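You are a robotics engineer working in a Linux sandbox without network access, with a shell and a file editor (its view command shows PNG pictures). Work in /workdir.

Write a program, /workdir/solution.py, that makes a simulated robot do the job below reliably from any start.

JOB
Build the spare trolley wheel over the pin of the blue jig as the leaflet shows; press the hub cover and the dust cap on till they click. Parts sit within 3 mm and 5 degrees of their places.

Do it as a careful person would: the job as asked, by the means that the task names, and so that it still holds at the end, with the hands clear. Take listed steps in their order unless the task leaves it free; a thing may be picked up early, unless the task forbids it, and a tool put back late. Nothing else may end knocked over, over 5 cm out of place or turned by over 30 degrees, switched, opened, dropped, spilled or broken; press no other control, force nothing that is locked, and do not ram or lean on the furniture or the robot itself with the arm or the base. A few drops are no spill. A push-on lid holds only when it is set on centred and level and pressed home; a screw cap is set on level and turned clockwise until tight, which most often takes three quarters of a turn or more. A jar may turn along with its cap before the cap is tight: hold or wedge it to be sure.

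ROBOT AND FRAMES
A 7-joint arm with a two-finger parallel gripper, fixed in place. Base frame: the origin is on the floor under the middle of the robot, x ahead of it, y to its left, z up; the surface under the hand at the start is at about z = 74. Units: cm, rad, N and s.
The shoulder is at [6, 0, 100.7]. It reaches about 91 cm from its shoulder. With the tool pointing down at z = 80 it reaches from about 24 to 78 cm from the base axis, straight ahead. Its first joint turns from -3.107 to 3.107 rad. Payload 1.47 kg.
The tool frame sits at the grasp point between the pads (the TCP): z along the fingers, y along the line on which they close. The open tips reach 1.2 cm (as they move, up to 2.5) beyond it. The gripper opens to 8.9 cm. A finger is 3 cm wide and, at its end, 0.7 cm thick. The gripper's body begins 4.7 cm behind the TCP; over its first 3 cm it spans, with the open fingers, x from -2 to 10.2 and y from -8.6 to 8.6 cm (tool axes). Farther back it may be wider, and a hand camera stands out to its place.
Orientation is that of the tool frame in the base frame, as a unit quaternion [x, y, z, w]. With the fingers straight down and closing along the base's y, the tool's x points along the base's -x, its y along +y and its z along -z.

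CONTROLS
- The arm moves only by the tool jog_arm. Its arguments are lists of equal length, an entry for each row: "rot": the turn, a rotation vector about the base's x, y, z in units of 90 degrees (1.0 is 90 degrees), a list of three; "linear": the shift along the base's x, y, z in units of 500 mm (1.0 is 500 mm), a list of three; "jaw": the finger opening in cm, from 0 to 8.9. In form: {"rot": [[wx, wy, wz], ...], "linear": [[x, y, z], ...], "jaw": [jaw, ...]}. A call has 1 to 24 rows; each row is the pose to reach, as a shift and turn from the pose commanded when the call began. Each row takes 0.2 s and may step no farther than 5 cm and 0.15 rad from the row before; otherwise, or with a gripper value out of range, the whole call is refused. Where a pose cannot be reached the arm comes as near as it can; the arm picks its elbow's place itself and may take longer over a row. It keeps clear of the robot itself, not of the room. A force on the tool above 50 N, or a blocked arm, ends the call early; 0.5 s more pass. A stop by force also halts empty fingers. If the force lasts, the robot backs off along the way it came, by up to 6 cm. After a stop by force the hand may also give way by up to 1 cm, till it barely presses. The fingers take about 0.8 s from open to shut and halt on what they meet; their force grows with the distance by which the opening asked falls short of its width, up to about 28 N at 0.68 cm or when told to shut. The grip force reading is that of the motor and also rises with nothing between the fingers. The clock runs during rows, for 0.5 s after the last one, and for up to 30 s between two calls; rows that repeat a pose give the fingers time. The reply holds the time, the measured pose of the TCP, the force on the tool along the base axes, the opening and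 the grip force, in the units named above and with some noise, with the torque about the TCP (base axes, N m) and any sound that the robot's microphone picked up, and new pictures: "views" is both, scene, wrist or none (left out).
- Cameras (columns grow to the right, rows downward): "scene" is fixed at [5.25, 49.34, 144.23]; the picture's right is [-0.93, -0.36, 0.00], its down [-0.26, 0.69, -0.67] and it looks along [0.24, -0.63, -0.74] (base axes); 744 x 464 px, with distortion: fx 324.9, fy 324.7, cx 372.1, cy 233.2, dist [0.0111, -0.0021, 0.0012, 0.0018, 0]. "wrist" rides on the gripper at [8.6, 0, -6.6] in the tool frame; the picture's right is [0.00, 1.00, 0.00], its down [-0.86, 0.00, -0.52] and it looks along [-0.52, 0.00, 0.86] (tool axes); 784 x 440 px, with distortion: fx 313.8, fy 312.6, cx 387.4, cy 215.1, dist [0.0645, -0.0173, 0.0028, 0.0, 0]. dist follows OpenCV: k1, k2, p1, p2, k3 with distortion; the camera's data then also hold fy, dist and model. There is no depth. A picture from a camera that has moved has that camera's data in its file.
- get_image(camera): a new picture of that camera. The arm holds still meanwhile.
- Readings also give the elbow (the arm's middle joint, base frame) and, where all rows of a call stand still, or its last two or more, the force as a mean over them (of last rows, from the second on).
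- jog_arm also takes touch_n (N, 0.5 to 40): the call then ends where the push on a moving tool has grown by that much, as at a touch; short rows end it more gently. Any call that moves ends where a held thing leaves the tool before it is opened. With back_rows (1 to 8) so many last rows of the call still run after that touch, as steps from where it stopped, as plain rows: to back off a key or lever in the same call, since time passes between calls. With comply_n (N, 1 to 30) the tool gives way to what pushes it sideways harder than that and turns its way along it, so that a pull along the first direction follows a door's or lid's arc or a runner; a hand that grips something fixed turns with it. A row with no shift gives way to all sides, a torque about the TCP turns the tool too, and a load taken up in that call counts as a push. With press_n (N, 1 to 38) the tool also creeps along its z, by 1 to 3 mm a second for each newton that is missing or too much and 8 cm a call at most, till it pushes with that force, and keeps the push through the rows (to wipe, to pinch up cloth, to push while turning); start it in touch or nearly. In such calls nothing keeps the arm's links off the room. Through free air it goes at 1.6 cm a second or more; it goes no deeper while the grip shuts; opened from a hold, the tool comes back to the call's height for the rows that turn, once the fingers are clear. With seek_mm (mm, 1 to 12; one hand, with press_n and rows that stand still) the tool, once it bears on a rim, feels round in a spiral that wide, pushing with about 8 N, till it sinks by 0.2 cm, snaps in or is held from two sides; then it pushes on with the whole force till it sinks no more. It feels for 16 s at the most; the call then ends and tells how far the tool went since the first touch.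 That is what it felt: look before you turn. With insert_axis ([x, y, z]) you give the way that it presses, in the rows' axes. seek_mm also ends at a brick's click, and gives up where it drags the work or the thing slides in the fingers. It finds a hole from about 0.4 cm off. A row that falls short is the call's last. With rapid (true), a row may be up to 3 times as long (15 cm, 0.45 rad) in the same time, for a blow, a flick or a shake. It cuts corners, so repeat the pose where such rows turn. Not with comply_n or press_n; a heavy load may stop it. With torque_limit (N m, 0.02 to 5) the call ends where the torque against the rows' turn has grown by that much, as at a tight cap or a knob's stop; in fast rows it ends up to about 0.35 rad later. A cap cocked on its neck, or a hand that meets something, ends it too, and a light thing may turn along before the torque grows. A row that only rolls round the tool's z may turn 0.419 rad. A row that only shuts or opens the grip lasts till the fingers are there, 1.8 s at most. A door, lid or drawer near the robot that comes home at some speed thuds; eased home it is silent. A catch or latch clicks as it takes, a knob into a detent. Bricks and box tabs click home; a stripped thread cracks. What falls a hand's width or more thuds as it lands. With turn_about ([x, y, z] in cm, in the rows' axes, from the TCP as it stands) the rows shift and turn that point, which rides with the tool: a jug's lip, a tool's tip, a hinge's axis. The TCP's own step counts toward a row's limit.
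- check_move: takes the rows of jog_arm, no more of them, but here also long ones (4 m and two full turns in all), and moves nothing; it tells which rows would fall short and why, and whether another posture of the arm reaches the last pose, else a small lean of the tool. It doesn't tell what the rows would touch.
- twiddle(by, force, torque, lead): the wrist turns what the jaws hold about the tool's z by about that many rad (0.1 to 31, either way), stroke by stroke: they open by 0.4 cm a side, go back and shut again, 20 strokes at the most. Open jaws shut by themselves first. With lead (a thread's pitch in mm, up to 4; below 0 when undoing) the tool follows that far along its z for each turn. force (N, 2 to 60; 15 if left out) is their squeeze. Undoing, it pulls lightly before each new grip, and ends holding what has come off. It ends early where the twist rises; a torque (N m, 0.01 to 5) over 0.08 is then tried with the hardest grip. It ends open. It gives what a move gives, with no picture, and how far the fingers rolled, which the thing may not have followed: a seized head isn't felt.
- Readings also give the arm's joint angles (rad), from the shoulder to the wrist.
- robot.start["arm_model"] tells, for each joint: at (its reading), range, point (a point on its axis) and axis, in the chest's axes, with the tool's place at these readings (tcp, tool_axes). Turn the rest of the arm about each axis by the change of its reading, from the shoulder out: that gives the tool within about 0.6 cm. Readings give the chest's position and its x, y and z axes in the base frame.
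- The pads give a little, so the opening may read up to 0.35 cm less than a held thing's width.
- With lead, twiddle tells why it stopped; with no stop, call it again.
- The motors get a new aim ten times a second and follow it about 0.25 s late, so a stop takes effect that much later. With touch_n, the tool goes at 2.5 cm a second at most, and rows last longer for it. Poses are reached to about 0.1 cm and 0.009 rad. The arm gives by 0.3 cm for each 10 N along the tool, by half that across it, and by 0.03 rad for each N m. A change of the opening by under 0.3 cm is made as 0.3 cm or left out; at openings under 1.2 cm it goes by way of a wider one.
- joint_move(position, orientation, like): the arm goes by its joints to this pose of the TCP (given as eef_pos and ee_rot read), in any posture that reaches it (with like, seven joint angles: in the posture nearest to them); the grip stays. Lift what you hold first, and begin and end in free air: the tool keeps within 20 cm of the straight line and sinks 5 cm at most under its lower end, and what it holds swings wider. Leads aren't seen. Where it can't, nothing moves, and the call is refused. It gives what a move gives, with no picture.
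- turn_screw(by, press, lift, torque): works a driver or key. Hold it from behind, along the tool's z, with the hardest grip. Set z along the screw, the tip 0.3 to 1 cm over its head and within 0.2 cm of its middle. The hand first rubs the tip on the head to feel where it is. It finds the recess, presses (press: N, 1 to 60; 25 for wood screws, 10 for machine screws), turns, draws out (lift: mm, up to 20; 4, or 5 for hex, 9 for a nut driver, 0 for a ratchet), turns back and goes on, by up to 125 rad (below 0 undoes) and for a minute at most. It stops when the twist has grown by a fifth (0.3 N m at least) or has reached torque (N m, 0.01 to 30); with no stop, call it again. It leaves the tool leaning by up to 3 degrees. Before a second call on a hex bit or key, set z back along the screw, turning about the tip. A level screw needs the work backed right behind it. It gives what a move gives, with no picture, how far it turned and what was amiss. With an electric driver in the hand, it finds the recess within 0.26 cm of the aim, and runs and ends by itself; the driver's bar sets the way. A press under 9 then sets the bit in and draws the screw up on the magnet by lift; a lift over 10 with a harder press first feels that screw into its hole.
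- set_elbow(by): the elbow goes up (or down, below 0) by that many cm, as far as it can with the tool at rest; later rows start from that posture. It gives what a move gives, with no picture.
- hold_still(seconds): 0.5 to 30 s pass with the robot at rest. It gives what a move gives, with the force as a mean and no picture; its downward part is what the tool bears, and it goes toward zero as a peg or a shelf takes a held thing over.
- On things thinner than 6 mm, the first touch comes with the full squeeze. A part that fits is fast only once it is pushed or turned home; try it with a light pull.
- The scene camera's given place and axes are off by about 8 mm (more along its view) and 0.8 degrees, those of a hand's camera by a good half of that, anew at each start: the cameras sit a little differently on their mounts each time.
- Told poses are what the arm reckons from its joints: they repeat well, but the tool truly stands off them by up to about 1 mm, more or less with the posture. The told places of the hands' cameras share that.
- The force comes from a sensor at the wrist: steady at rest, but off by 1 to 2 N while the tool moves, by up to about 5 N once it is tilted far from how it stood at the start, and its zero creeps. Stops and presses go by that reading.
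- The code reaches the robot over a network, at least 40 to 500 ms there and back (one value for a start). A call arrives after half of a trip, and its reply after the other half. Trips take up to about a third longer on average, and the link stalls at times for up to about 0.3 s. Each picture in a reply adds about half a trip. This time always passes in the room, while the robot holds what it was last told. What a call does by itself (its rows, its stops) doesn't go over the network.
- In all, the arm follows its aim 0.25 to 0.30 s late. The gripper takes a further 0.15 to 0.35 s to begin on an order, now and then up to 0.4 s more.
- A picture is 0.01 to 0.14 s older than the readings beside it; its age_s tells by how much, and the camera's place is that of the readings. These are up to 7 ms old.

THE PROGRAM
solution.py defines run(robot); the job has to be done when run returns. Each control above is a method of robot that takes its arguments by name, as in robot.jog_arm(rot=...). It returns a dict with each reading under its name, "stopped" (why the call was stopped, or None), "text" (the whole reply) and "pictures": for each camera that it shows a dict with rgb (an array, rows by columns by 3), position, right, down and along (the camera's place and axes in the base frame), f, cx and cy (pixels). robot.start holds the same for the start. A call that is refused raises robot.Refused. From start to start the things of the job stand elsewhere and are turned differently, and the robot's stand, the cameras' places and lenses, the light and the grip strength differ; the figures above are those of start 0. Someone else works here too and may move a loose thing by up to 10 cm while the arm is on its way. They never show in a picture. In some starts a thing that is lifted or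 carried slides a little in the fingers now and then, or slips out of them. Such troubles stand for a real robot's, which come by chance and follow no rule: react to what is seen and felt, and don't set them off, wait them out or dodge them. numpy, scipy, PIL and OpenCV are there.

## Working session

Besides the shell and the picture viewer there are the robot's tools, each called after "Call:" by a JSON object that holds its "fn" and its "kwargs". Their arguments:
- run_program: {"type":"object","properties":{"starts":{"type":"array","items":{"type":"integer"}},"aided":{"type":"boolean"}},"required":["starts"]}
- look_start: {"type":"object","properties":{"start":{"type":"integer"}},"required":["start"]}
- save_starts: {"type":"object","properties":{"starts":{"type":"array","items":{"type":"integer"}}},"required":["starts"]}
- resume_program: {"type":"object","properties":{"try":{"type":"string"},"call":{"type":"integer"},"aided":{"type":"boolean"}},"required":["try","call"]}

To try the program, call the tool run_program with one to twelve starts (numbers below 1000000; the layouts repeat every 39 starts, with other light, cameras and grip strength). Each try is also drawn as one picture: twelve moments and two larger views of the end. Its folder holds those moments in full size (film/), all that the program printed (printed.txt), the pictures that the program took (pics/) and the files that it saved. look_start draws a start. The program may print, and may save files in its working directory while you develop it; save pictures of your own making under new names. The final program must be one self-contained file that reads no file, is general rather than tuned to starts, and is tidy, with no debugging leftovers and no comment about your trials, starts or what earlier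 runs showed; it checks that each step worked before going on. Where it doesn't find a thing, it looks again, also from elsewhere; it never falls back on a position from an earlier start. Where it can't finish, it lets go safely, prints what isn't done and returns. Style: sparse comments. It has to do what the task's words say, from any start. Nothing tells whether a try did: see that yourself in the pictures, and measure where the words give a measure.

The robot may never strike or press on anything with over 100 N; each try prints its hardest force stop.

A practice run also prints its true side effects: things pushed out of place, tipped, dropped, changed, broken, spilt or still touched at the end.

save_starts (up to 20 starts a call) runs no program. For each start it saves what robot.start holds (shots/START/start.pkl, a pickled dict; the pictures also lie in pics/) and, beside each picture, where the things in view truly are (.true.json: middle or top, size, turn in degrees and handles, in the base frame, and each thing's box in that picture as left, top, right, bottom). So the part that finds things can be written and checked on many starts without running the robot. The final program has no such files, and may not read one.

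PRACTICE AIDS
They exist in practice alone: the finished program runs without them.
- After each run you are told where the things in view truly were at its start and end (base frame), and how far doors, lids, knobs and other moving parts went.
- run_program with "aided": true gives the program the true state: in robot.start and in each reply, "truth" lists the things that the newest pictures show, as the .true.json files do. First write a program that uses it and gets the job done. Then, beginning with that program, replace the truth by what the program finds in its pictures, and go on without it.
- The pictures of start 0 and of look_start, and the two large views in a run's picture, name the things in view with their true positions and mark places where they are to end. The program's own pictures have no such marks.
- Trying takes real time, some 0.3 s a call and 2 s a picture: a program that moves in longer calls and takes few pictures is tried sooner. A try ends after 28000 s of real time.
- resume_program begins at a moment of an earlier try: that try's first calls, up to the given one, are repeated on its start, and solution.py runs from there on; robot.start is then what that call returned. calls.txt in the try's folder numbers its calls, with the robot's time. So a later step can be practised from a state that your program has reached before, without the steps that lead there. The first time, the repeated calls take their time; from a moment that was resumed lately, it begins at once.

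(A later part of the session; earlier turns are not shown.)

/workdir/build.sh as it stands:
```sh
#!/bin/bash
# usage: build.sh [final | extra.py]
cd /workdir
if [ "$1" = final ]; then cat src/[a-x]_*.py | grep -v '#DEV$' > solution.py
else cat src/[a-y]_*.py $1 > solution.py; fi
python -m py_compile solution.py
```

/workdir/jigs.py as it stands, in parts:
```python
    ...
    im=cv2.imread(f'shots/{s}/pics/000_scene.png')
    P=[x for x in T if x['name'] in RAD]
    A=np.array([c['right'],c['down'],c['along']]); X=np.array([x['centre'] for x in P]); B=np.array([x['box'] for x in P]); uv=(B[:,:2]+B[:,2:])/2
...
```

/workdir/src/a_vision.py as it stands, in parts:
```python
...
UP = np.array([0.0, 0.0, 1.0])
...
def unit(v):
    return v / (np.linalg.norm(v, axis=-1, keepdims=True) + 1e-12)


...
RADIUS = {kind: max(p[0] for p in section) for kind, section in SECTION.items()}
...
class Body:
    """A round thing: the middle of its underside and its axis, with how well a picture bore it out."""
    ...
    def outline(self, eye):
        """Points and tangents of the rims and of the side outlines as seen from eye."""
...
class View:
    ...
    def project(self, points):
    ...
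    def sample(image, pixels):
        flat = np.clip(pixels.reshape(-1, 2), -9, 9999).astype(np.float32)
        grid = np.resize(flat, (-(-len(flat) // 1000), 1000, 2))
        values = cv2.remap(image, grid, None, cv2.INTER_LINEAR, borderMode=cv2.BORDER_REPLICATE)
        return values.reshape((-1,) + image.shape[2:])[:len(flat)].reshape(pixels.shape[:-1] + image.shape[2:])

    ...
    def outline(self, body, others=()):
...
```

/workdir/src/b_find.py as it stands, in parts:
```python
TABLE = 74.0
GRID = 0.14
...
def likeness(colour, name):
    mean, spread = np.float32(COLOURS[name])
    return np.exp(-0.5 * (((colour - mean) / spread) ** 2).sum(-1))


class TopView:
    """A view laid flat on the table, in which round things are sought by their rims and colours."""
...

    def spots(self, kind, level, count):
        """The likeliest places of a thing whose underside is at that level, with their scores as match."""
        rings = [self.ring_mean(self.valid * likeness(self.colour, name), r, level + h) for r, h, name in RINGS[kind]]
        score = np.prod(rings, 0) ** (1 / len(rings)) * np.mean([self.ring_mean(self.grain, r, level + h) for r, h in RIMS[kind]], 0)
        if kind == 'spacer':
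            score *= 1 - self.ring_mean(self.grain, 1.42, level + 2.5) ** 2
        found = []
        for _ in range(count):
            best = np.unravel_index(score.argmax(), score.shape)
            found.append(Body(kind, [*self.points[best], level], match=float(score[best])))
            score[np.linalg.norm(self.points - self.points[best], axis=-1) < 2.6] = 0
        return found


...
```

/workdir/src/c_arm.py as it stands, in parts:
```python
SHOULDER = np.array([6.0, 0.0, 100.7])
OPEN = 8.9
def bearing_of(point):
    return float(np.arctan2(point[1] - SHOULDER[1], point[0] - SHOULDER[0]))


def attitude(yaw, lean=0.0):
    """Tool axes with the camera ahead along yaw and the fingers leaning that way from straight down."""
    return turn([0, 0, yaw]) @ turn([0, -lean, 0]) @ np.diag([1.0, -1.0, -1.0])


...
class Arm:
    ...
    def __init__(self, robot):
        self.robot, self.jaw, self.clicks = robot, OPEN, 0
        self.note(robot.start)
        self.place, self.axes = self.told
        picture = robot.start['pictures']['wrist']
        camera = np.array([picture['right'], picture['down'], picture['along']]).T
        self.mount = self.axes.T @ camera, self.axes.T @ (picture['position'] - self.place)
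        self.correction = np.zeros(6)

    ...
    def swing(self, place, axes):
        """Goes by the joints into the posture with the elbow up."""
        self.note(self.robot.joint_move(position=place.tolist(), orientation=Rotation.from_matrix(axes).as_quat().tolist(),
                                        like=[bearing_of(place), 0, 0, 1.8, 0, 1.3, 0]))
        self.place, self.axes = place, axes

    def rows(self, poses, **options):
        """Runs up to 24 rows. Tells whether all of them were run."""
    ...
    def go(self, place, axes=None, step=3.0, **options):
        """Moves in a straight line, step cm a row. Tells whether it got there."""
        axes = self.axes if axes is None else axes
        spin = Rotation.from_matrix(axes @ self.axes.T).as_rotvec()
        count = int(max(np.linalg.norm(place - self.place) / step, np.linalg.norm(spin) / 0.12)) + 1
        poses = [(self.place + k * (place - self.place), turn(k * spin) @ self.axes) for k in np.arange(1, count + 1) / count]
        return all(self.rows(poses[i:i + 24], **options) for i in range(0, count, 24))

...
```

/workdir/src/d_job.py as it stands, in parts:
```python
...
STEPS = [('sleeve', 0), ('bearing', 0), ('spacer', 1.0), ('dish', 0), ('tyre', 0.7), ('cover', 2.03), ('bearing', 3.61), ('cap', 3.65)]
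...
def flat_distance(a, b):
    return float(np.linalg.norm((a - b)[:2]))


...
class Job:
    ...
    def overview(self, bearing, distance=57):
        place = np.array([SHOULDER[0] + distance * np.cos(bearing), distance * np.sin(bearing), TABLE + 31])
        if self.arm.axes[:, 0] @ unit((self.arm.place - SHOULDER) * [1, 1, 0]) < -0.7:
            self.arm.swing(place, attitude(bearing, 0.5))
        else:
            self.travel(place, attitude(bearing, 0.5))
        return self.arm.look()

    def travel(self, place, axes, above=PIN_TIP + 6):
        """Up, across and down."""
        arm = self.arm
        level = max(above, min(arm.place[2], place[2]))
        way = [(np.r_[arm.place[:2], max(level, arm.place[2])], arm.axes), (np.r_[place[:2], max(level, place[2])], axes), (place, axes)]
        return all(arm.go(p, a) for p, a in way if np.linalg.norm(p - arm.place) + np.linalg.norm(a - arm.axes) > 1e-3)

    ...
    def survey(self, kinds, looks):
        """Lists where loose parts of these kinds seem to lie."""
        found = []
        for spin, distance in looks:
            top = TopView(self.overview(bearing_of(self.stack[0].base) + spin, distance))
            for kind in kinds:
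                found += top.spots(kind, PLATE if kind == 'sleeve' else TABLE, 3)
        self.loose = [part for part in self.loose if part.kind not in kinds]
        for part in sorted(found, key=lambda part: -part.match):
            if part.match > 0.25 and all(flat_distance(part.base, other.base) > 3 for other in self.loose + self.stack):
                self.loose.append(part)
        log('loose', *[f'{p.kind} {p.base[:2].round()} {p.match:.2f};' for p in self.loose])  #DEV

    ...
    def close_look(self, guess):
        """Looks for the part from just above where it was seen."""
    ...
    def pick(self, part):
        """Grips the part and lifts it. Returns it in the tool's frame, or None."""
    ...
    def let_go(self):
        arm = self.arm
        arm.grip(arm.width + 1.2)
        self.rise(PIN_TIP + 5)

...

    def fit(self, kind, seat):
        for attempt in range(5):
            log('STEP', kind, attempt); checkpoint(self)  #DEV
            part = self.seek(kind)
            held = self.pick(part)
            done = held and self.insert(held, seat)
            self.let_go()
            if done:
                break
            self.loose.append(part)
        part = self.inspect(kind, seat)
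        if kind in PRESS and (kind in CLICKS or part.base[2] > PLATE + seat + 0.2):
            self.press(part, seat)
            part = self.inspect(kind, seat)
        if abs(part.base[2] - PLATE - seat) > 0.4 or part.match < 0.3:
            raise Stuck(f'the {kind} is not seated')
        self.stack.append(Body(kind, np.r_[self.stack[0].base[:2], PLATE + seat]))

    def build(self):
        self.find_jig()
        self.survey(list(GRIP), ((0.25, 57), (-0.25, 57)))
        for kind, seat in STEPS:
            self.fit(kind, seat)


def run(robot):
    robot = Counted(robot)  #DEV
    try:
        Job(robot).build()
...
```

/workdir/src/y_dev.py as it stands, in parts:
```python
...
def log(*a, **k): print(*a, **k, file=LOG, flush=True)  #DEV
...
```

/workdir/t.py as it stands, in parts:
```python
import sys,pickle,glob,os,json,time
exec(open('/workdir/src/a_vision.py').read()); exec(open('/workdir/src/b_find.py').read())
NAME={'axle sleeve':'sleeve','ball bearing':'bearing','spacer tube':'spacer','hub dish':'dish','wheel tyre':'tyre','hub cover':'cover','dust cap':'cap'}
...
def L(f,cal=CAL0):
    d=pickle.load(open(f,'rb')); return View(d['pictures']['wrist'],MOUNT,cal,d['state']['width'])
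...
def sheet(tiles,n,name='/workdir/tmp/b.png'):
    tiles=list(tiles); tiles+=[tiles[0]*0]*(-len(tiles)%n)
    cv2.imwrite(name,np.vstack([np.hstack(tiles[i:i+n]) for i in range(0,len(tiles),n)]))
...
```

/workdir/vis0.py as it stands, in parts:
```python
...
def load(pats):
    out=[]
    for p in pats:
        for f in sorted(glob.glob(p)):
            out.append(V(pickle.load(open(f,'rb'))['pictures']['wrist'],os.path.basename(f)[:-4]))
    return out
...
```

View /workdir/tmp/b.png

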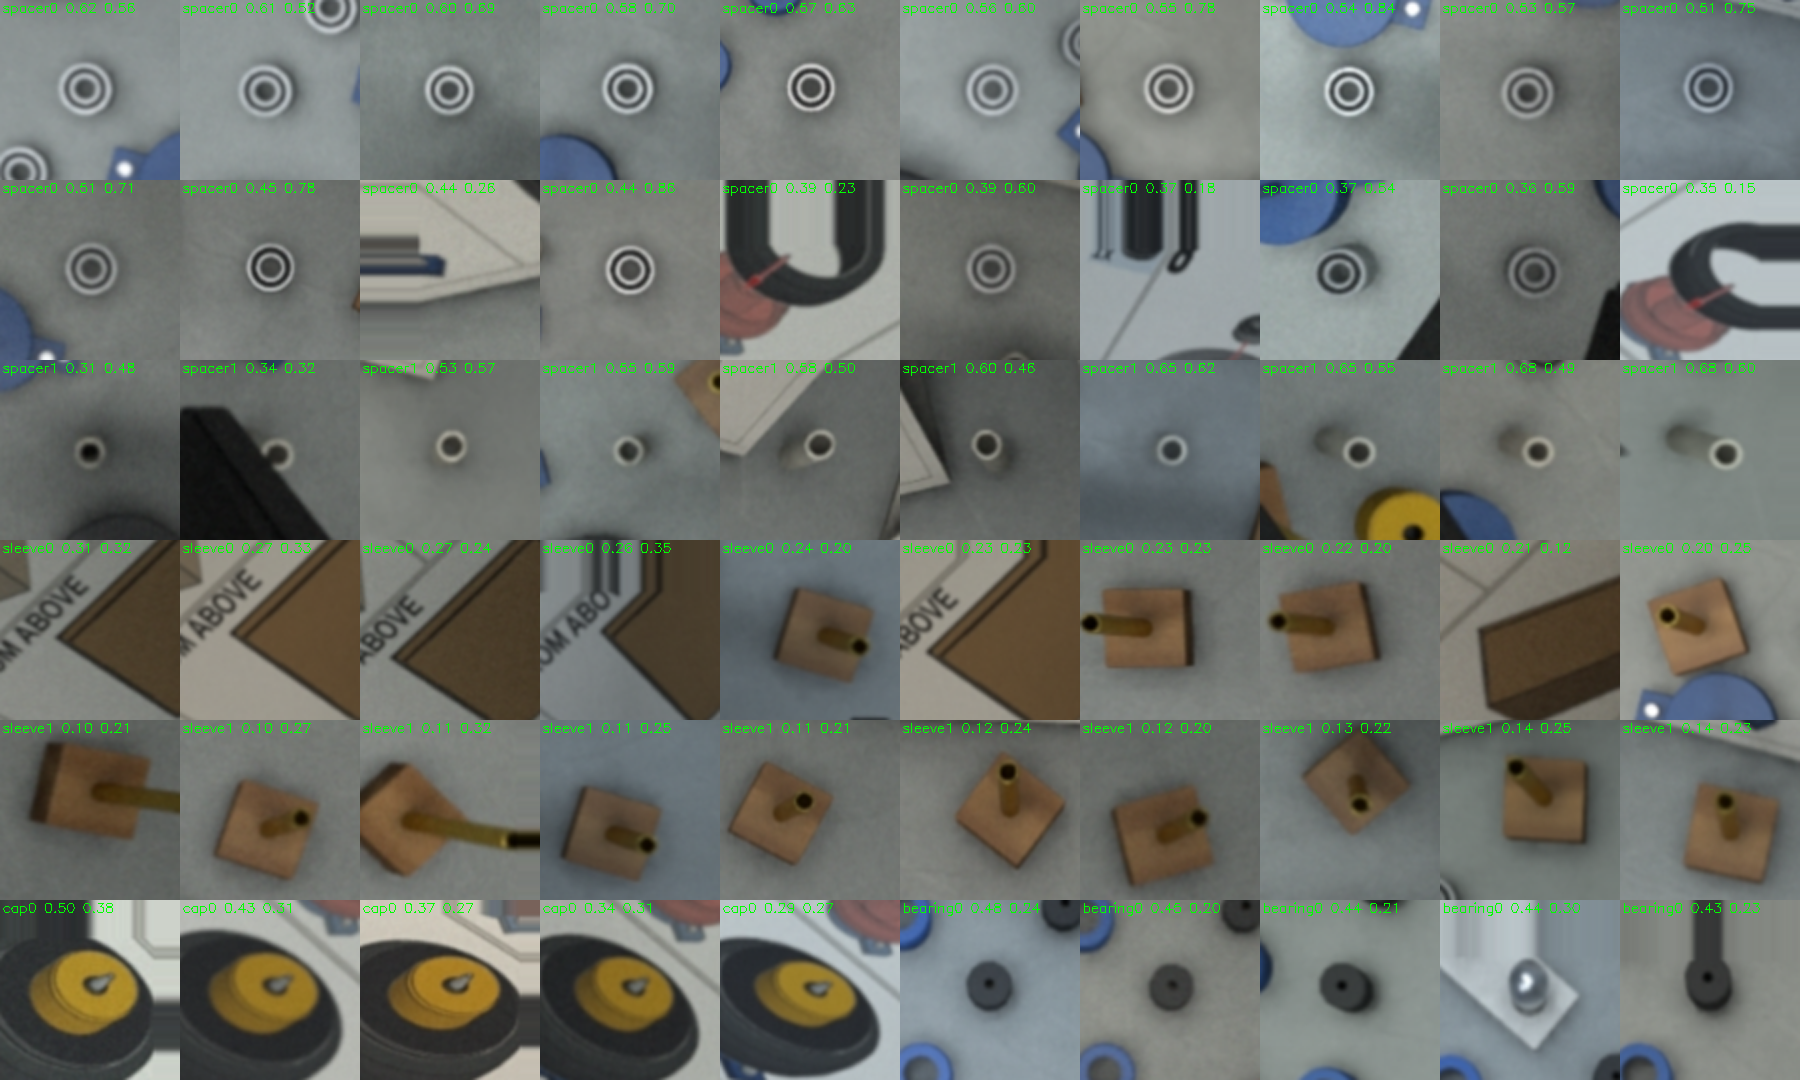

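```bash
cd /workdir && sed -i "s/P=\[x for x in T if x\['name'\] in RAD\]/P0=[x for x in T if x['name'] in RAD]; P=[x for x in P0 if 'box' in x]/; s/^    out\[s\]=/    P=P0; out[s]=/" jigs.py && python jigs.py | tail -14
```

```text
25 [55.5 11.1] [('aring', 6.3, 4.7)]
26 [55.1 10.6] [(' tube', 8.1, 7.2), ('cover', 9.3, 4.3)]
27 [55.3 15.9] []
28 [65.3  6.4] [(' dish', 11.4, 6.5), ('cover', 11.8, 6.8)]
29 [55.5 25.8] [(' dish', 8.6, 3.6), ('aring', 7.0, 5.4)]
30 [60.4 11.2] []
31 [55.4  6.2] [(' tube', 6.5, 5.6), ('t cap', 8.2, 5.7)]
32 [55.3 20.9] [(' dish', 11.1, 6.2)]
33 [ 36.2 -15.2] []
34 [60.8 16.3] [('aring', 7.5, 5.9), ('aring', 7.2, 5.6)]
35 [55.5 16.3] []
36 [55.4 20.9] [('t cap', 9.4, 6.9)]
37 [55.2 25.8] [('aring', 8.0, 6.4)]
38 [60.1 20.8] [('t cap', 9.0, 6.5)]
```

View /workdir/tmp/b.png

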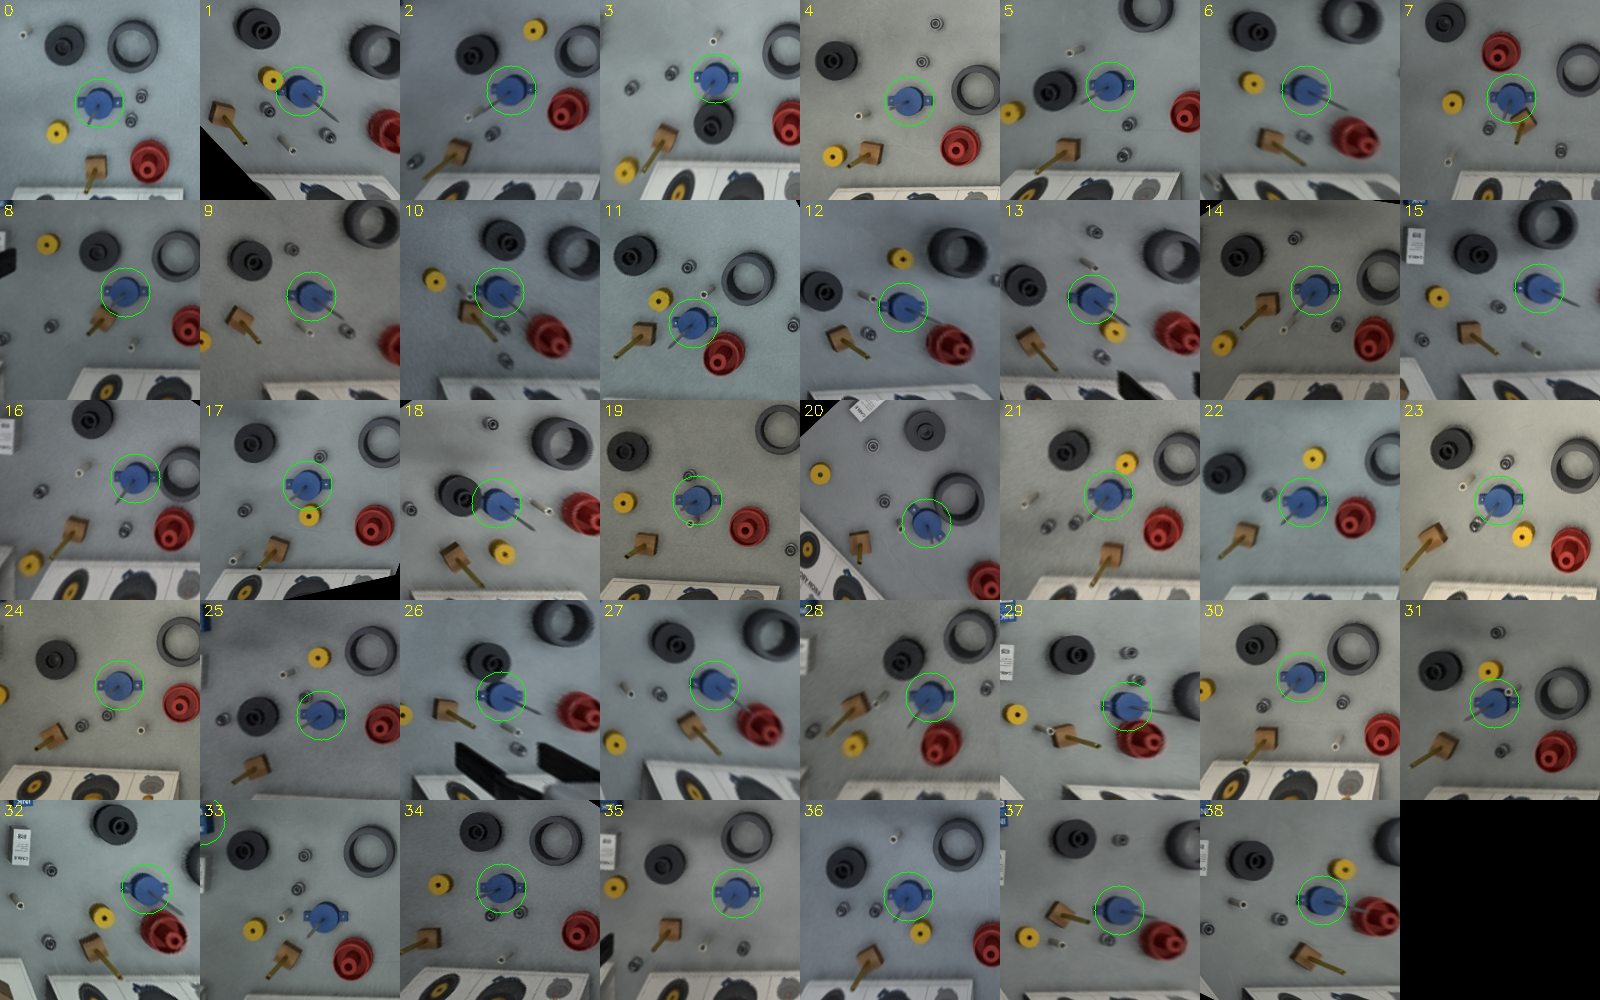

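```bash
cd /workdir && for d in runs/01[1-7]_*; do [ -f $d/log.txt ] && grep -B3 -A1 "left the tool" $d/log.txt | grep -v picture | cut -c1-110 | sed "s|^|${d#runs/} |" | head -24; done | head -90
```

```text
013_start0     462.7 [60.64 21.1  84.16] F [-2.  -1.1 11.1] w 5.24
013_start0     463.9 [60.65 21.1  84.16] F [-2.04 -1.   10.99] w 5.24
013_start0     465.8 [60.66 21.12 84.12] F [-1.3 -0.7 11.3] w 4.68 heard: snap
013_start0     466.9 [60.49 21.04 85.07] F [0.1 0.  0.2] w 5.24 stopped in row 4: the held thing left the tool; the comma
013_start0     468.3 [60.54 21.02 86.99] F [-0.1  0.2 -0.3] w 8.88
015_start0 ['TRUE', ([60.5, 21.0], 75.2, 0, -90.0)] ([60.6, 21.0], 79.6, 2, -179.0)
015_start0     125.0 [60.73 21.12 83.08] F [-2.3 -0.4 14.3] w 2.12
015_start0     126.6 [60.75 21.19 83.11] F [-0.2 -0.1  1. ] w 1.76 stopped in row 3: the held thing left the tool; the co
015_start0     127.9 [60.8  21.24 83.1 ] F [-1.  -0.4  4.2] w 1.72
015_start0 --
015_start0 ['TRUE', ([60.5, 21.0], 75.2, 0, -57.0)] ([60.6, 21.1], 75.2, 0, -127.0)
015_start0     159.9 [60.54 21.26 78.65] F [-8.7 -3.1 36.9] w 1.88
015_start0     162.1 [60.57 21.25 78.6 ] F [-8.7 -4.1 40.6] w 2.36
015_start0     163.4 [60.39 21.06 83.45] F [-0.1 -0.1 -0.2] w 1.92 stopped in row 3: the held thing left the tool; the co
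016_start0     49 75.9 [64.83 29.01 76.63] F [-0.2  0.  -0.2] w 4.8
016_start0     50 78.0 [64.83 29.03 76.67] F [-0.01  0.01 -0.01] w 3.16
016_start0     51 79.3 [64.81 29.04 78.58] F [ 0.3  0.3 -0.4] w 3.16
016_start0     52 80.9 [64.82 29.1  85.58] F [-0.2 -0.2 -0.2] w 1.96 stopped in row 3: the held thing left the tool; the 
016_start0     53 82.4 [64.82 29.1  85.56] F [ 0.   -0.06  0.18] w 3.2
016_start0 --
016_start0     64 94.8 [64.44 31.86 76.65] F [0.3 0.2 0.4] w 4.76
016_start0     65 96.9 [64.45 31.87 76.68] F [0.06 0.11 0.46] w 3.12
016_start0     66 98.3 [64.41 31.93 78.69] F [ 0.1  0.  -0.2] w 3.08
016_start0     67 99.2 [64.38 31.9  79.29] F [ 0.1 -0.1 -0.2] w 0.0 stopped in row 1: the held thing left the tool; the c
016_start0     68 100.5 [64.38 31.9  79.29] F [ 0.08 -0.07 -0.25] w 1.2
016_start0 --
016_start0     218 337.8 [60.63 21.08 81.12] F [-3.36 -0.92 10.74] w 5.28
016_start0     219 340.5 [60.72 21.08 81.04] F [-2.75 -0.84 13.44] w 4.84 heard: snap
016_start0 pressed True 2.03 [-2.75 -0.84 13.44]
016_start0     220 341.6 [60.49 20.97 83.85] F [ 0.2 -0.1  0.5] w 4.68 stopped in row 3: the held thing left the tool; th
016_start0     221 342.7 [60.47 20.95 86.03] F [ 0.   0.2 -0.1] w 5.16
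017_start41     206 309.8 [65.55  6.12 81.12] F [-3.4   0.1  17.75] w 4.98
017_start41     207 312.6 [65.49  6.11 80.97] F [-6.09 -0.2  22.71] w 5.13 heard: snap
017_start41 pressed True 1.96 [-6.09 -0.2  22.71]
017_start41     208 313.7 [65.17  6.01 83.78] F [-0.2 -0.5  1.3] w 5.17 stopped in row 4: the held thing left the tool; th
017_start41     209 314.7 [65.17  6.03 86.03] F [ 0.2 -0.1  0. ] w 5.17
017_start45     193 295.0 [60.61 15.99 81.13] F [-6.53 -1.41 25.83] w 5.0
017_start45     194 297.6 [60.57 16.   81.01] F [-6.21 -1.71 26.49] w 5.11 heard: snap
017_start45 pressed True 2.0 [-6.21 -1.71 26.49]
017_start45     195 298.9 [60.16 15.82 83.63] F [-0.1  0.  -0.1] w 4.75 stopped in row 4: the held thing left the tool; th
017_start45     196 299.9 [60.2  15.82 86.07] F [0.  0.3 0. ] w 5.17
017_start58     116 181.6 [43.78 45.91 77.97] F [-0.2  0.3 -0.1] w 3.31
017_start58     117 182.8 [43.8  45.9  77.99] F [-0.02  0.07  0.06] w 1.89
017_start58     118 184.1 [43.7  45.91 79.95] F [-0.2  0.3 -1.6] w 1.89
017_start58     119 185.3 [43.78 45.93 86.89] F [-0.3  0.2  0. ] w 0.0 stopped in row 3: the held thing left the tool; the
017_start58     120 186.8 [43.79 45.96 86.93] F [-0.25  0.08 -0.24] w 1.2
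017_start58 --
017_start58     173 271.0 [65.54 20.98 81.06] F [-4.26 -0.93 20.49] w 5.15
017_start58     174 273.9 [65.5  20.99 80.51] F [-6.02 -1.86 23.39] w 6.51 heard: snap
017_start58 pressed True 1.5 [-6.02 -1.86 23.39]
017_start58     175 275.1 [65.06 20.81 82.73] F [-0.2  0.1 -0.3] w 5.15 stopped in row 3: the held thing left the tool; th
017_start58     176 276.3 [65.05 20.84 86.04] F [-0.4  0.2 -0.1] w 5.15
017_start59     166 289.1 [ 57.76 -35.02  81.27] F [-0.88  0.7  16.15] w 2.52
017_start59     167 291.4 [ 57.86 -34.96  81.27] F [-1.24  1.9  21.36] w 2.28
017_start59     168 293.6 [ 57.99 -34.94  81.26] F [-0.25  2.3  26.26] w 2.32
017_start59     169 295.9 [ 58.07 -34.94  81.34] F [-1.5  0.5  3. ] w 2.2 stopped in row 6: the held thing left the tool; 
017_start59     170 297.6 [ 57.9  -34.96  81.29] F [2.94 0.57 5.42] w 2.52
017_start59 --
017_start59 sight tyre [ 53.47 -32.23  82.92] ax [ 0.1 -0. ] m 0.16 | tyre [ 52.33 -31.46  81.63] ax [ 26.8 -18.7] m 0.11 
017_start59    mates jig [0.06 0.05] 0.90; sleeve [-0.04  0.07] 0.44; bearing [0. 0.] 0.00; spacer [0.06 0.03] 0.62; dish 
017_start59     202 354.4 [ 58.92 -29.29  87.51] F [0.  0.8 0.3] w 0.0 stopped in row 6: the held thing left the tool; the
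017_start59     203 357.0 [ 58.9  -29.17  85.07] F [0.3 0.8 0.5] w 0.0
```

```bash
cd /workdir && python - <<'E'
import re
p='src/d_job.py'; s=open(p).read()
s=s.replace("""        if self.arm.axes[:, 0] @ unit((self.arm.place - SHOULDER) * [1, 1, 0]) < -0.7:
            self.arm.swing(place, attitude(bearing, 0.5))
        else:
            self.travel(place, attitude(bearing, 0.5))
        return""","""        if self.arm.swung:
            self.travel(place, attitude(bearing, 0.5))
        else:
            self.arm.swing(place, attitude(bearing, 0.5))
        return""")
s=s.replace("""        found = []
        for spin, distance in looks:
            top = TopView(self.overview(bearing_of(self.stack[0].base) + spin, distance))
            for kind in kinds:
""","""        found, self.tops = [], []
        for spin, distance in looks:
            top = TopView(self.overview(bearing_of(self.stack[0].base) + spin, distance))
            self.tops.append(top)
            for kind in kinds:
""")
s=s.replace("""    def fit(self, kind, seat):
""","""    def free_spot(self, part):
        \"\"\"The nearest bare place on the table that takes the part clear of the wheel.\"\"\"
        radius, pin = RADIUS[part.kind], self.stack[0].base
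        options = []
        for top in self.tops:
            points, room = top.points[::7, ::7], top.room(part)[::7, ::7] - radius
            distance = lambda point: np.linalg.norm(points - point[:2], axis=-1)
            for other in self.loose:
                if other.match > 0.4 and flat_distance(other.base, part.base) > 2:
                    room = np.minimum(room, distance(other.base) - RADIUS[other.kind] - radius)
            room = np.minimum(room, distance(pin) - RADIUS['tyre'] - radius)
            cost = distance(part.base) + 20 * np.maximum(3 - room, 0) + 5 * np.maximum(abs(distance(SHOULDER) - 52) - 12, 0)
            best = np.unravel_index(cost.argmin(), cost.shape)
            options.append((cost[best], room[best], *points[best]))
        log('spot', np.array(min(options)))  #DEV
        return np.r_[min(options)[2:], TABLE]

    def put_down(self, held, spot):
        arm = self.arm
        shift = spot - (arm.told[0] + arm.told[1] @ held.base)
        self.travel(arm.place + shift + UP * 2, arm.axes, arm.place[2] + shift[2] + 4)
        arm.go(arm.place - UP * 2.3, step=0.4, touch_n=3)
        self.let_go()

    def make_room(self, kinds, radius):
        \"\"\"Moves aside the loose parts that lie within radius of the pin.\"\"\"
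        pin = self.stack[0].base
        crowds = lambda part, gap: flat_distance(part.base, pin) < radius + RADIUS[part.kind] + gap
        for _ in range(6):
            self.survey(kinds, ((0.2, 57), (-0.2, 57)))
            near = [self.close_look(part) for part in self.loose if part.kind in kinds and crowds(part, 1.2)]
            near = [part for part in near if part and crowds(part, 0.8)]
            if not near:
                return
            log('NOTE room', near[0].kind)  #DEV
            spot = self.free_spot(near[0])
            held = self.pick(near[0])
            if held:
                self.put_down(held, spot)
            else:
                self.let_go()

    def fit(self, kind, seat):
""")
s=s.replace("""        for kind, seat in STEPS:
            self.fit(kind, seat)
""","""        for kind, seat in STEPS:
            if kind == 'dish':
                self.make_room(['tyre', 'cover', 'bearing', 'cap'], RADIUS['dish'])
            if kind == 'tyre':
                self.make_room(['cover', 'bearing', 'cap'], RADIUS['tyre'])
            self.fit(kind, seat)
""")
open(p,'w').write(s)
p='src/c_arm.py'; s=open(p).read()
s=s.replace("self.robot, self.jaw, self.clicks = robot, OPEN, 0","self.robot, self.jaw, self.clicks, self.swung = robot, OPEN, 0, False")
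s=s.replace("""        self.place, self.axes = place, axes

    def rows""","""        self.place, self.axes, self.swung = place, axes, True

    def rows""")
open(p,'w').write(s)
p='src/b_find.py'; s=open(p).read()
s=s.replace("""    def spots(self,""","""    def room(self, part):
        \"\"\"For each point, the distance to anything but bare table and that part.\"\"\"
        busy = (abs(self.grain) > 0.35) | (likeness(self.colour, 'table') < 0.03)
        busy = cv2.blur(busy.astype(np.float32), (5, 5)) > 0.4
        rays = part.outline(self.eye)[0] - self.eye
        shadow = (self.eye + rays * (TABLE - self.eye[2]) / rays[:, 2:])[:, :2]
        own = cv2.fillConvexPoly(np.zeros(busy.shape, np.uint8), cv2.convexHull(np.int32((shadow - self.corner)[:, ::-1] / GRID)), 1)
        bare = (~busy | (cv2.dilate(own, np.ones((13, 13))) > 0)) & (self.valid > 0)
        return cv2.distanceTransform(np.pad(np.uint8(bare), 1), cv2.DIST_L2, 5)[1:-1, 1:-1] * GRID

    def spots(self,""")
open(p,'w').write(s)
E
cat > e7.py <<'E'
exec(open('t.py').read())
tiles=[]
for r in ('017_start41','017_start45','017_start58','017_start59'):
  for i in (9,10):
    f=f'runs/{r}/v{i:03d}.pkl'; d=pickle.load(open(f,'rb')); v=L(f,d['cal']); top=TopView(v)
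    t=[t for t in d['truth'] if 'tyre' in t['name']]
    part=Body('tyre',[*t[0]['centre'][:2],74]) if t else Body('tyre',[50,0,74])
    room=top.room(part); im=v.sample(v.rgb,v.project(np.dstack([top.points,np.full(room.shape,74.)])))[...,::-1].astype(np.uint8).copy()
    im[room==0]//=2; im[room==0,2]+=100; im[(room>7.3)]=(0,200,0); im[(abs(room-3)<.07)]=(255,255,0)
    tiles.append(cv2.resize(im,(450,300)))
sheet(tiles,4)
E
python e7.py; ./build.sh
```

```text
(no output)
```

View /workdir/tmp/b.png

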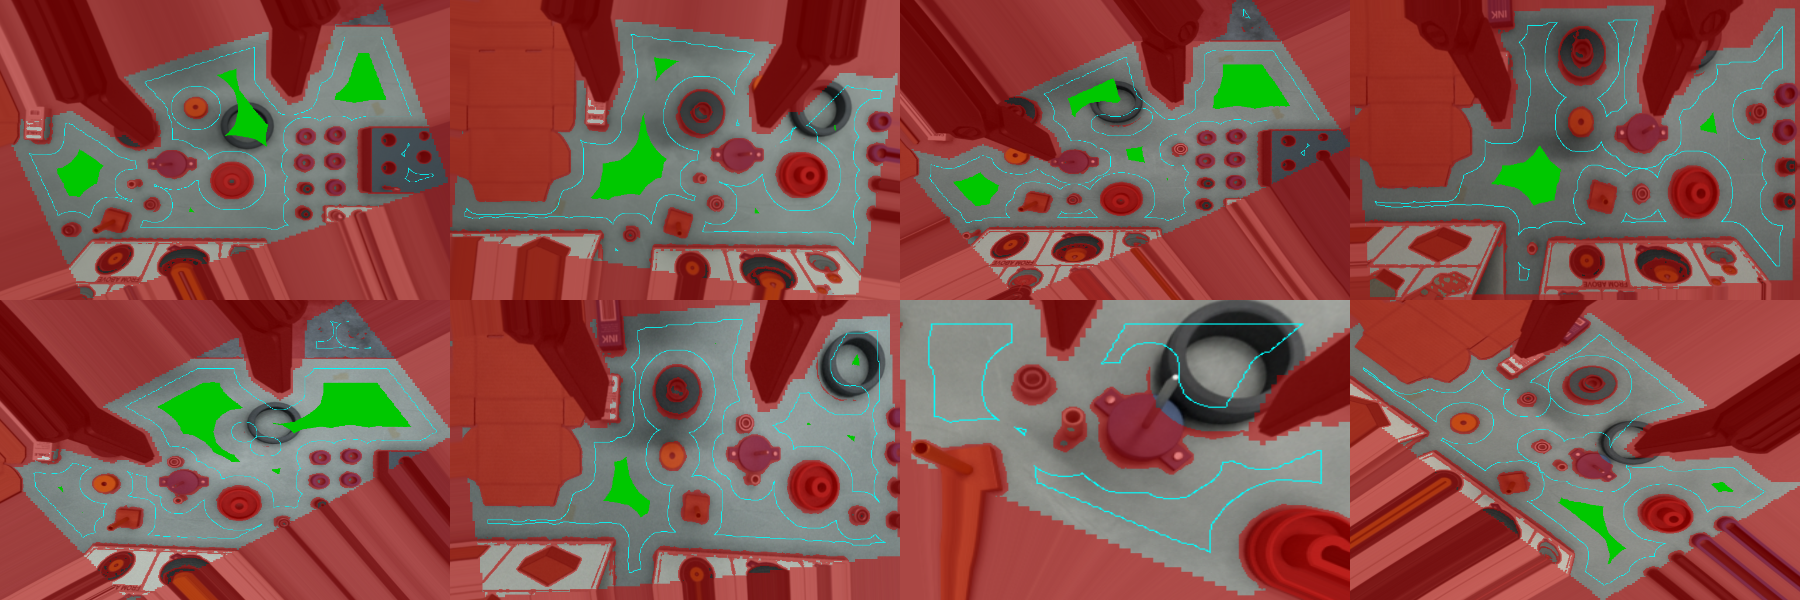

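```bash
cd /workdir && python - <<'E'
p='src/d_job.py'; s=open(p).read()
s=s.replace("""+ 5 * np.maximum(abs(distance(SHOULDER) - 52) - 12, 0)
""","""+ 5 * np.maximum(abs(distance(SHOULDER) - 52) - 12, 0)
            cost += 5 * np.maximum(distance(pin) - 22, 0)
""")
open(p,'w').write(s)
E
./build.sh
```

```text
(no output)
```

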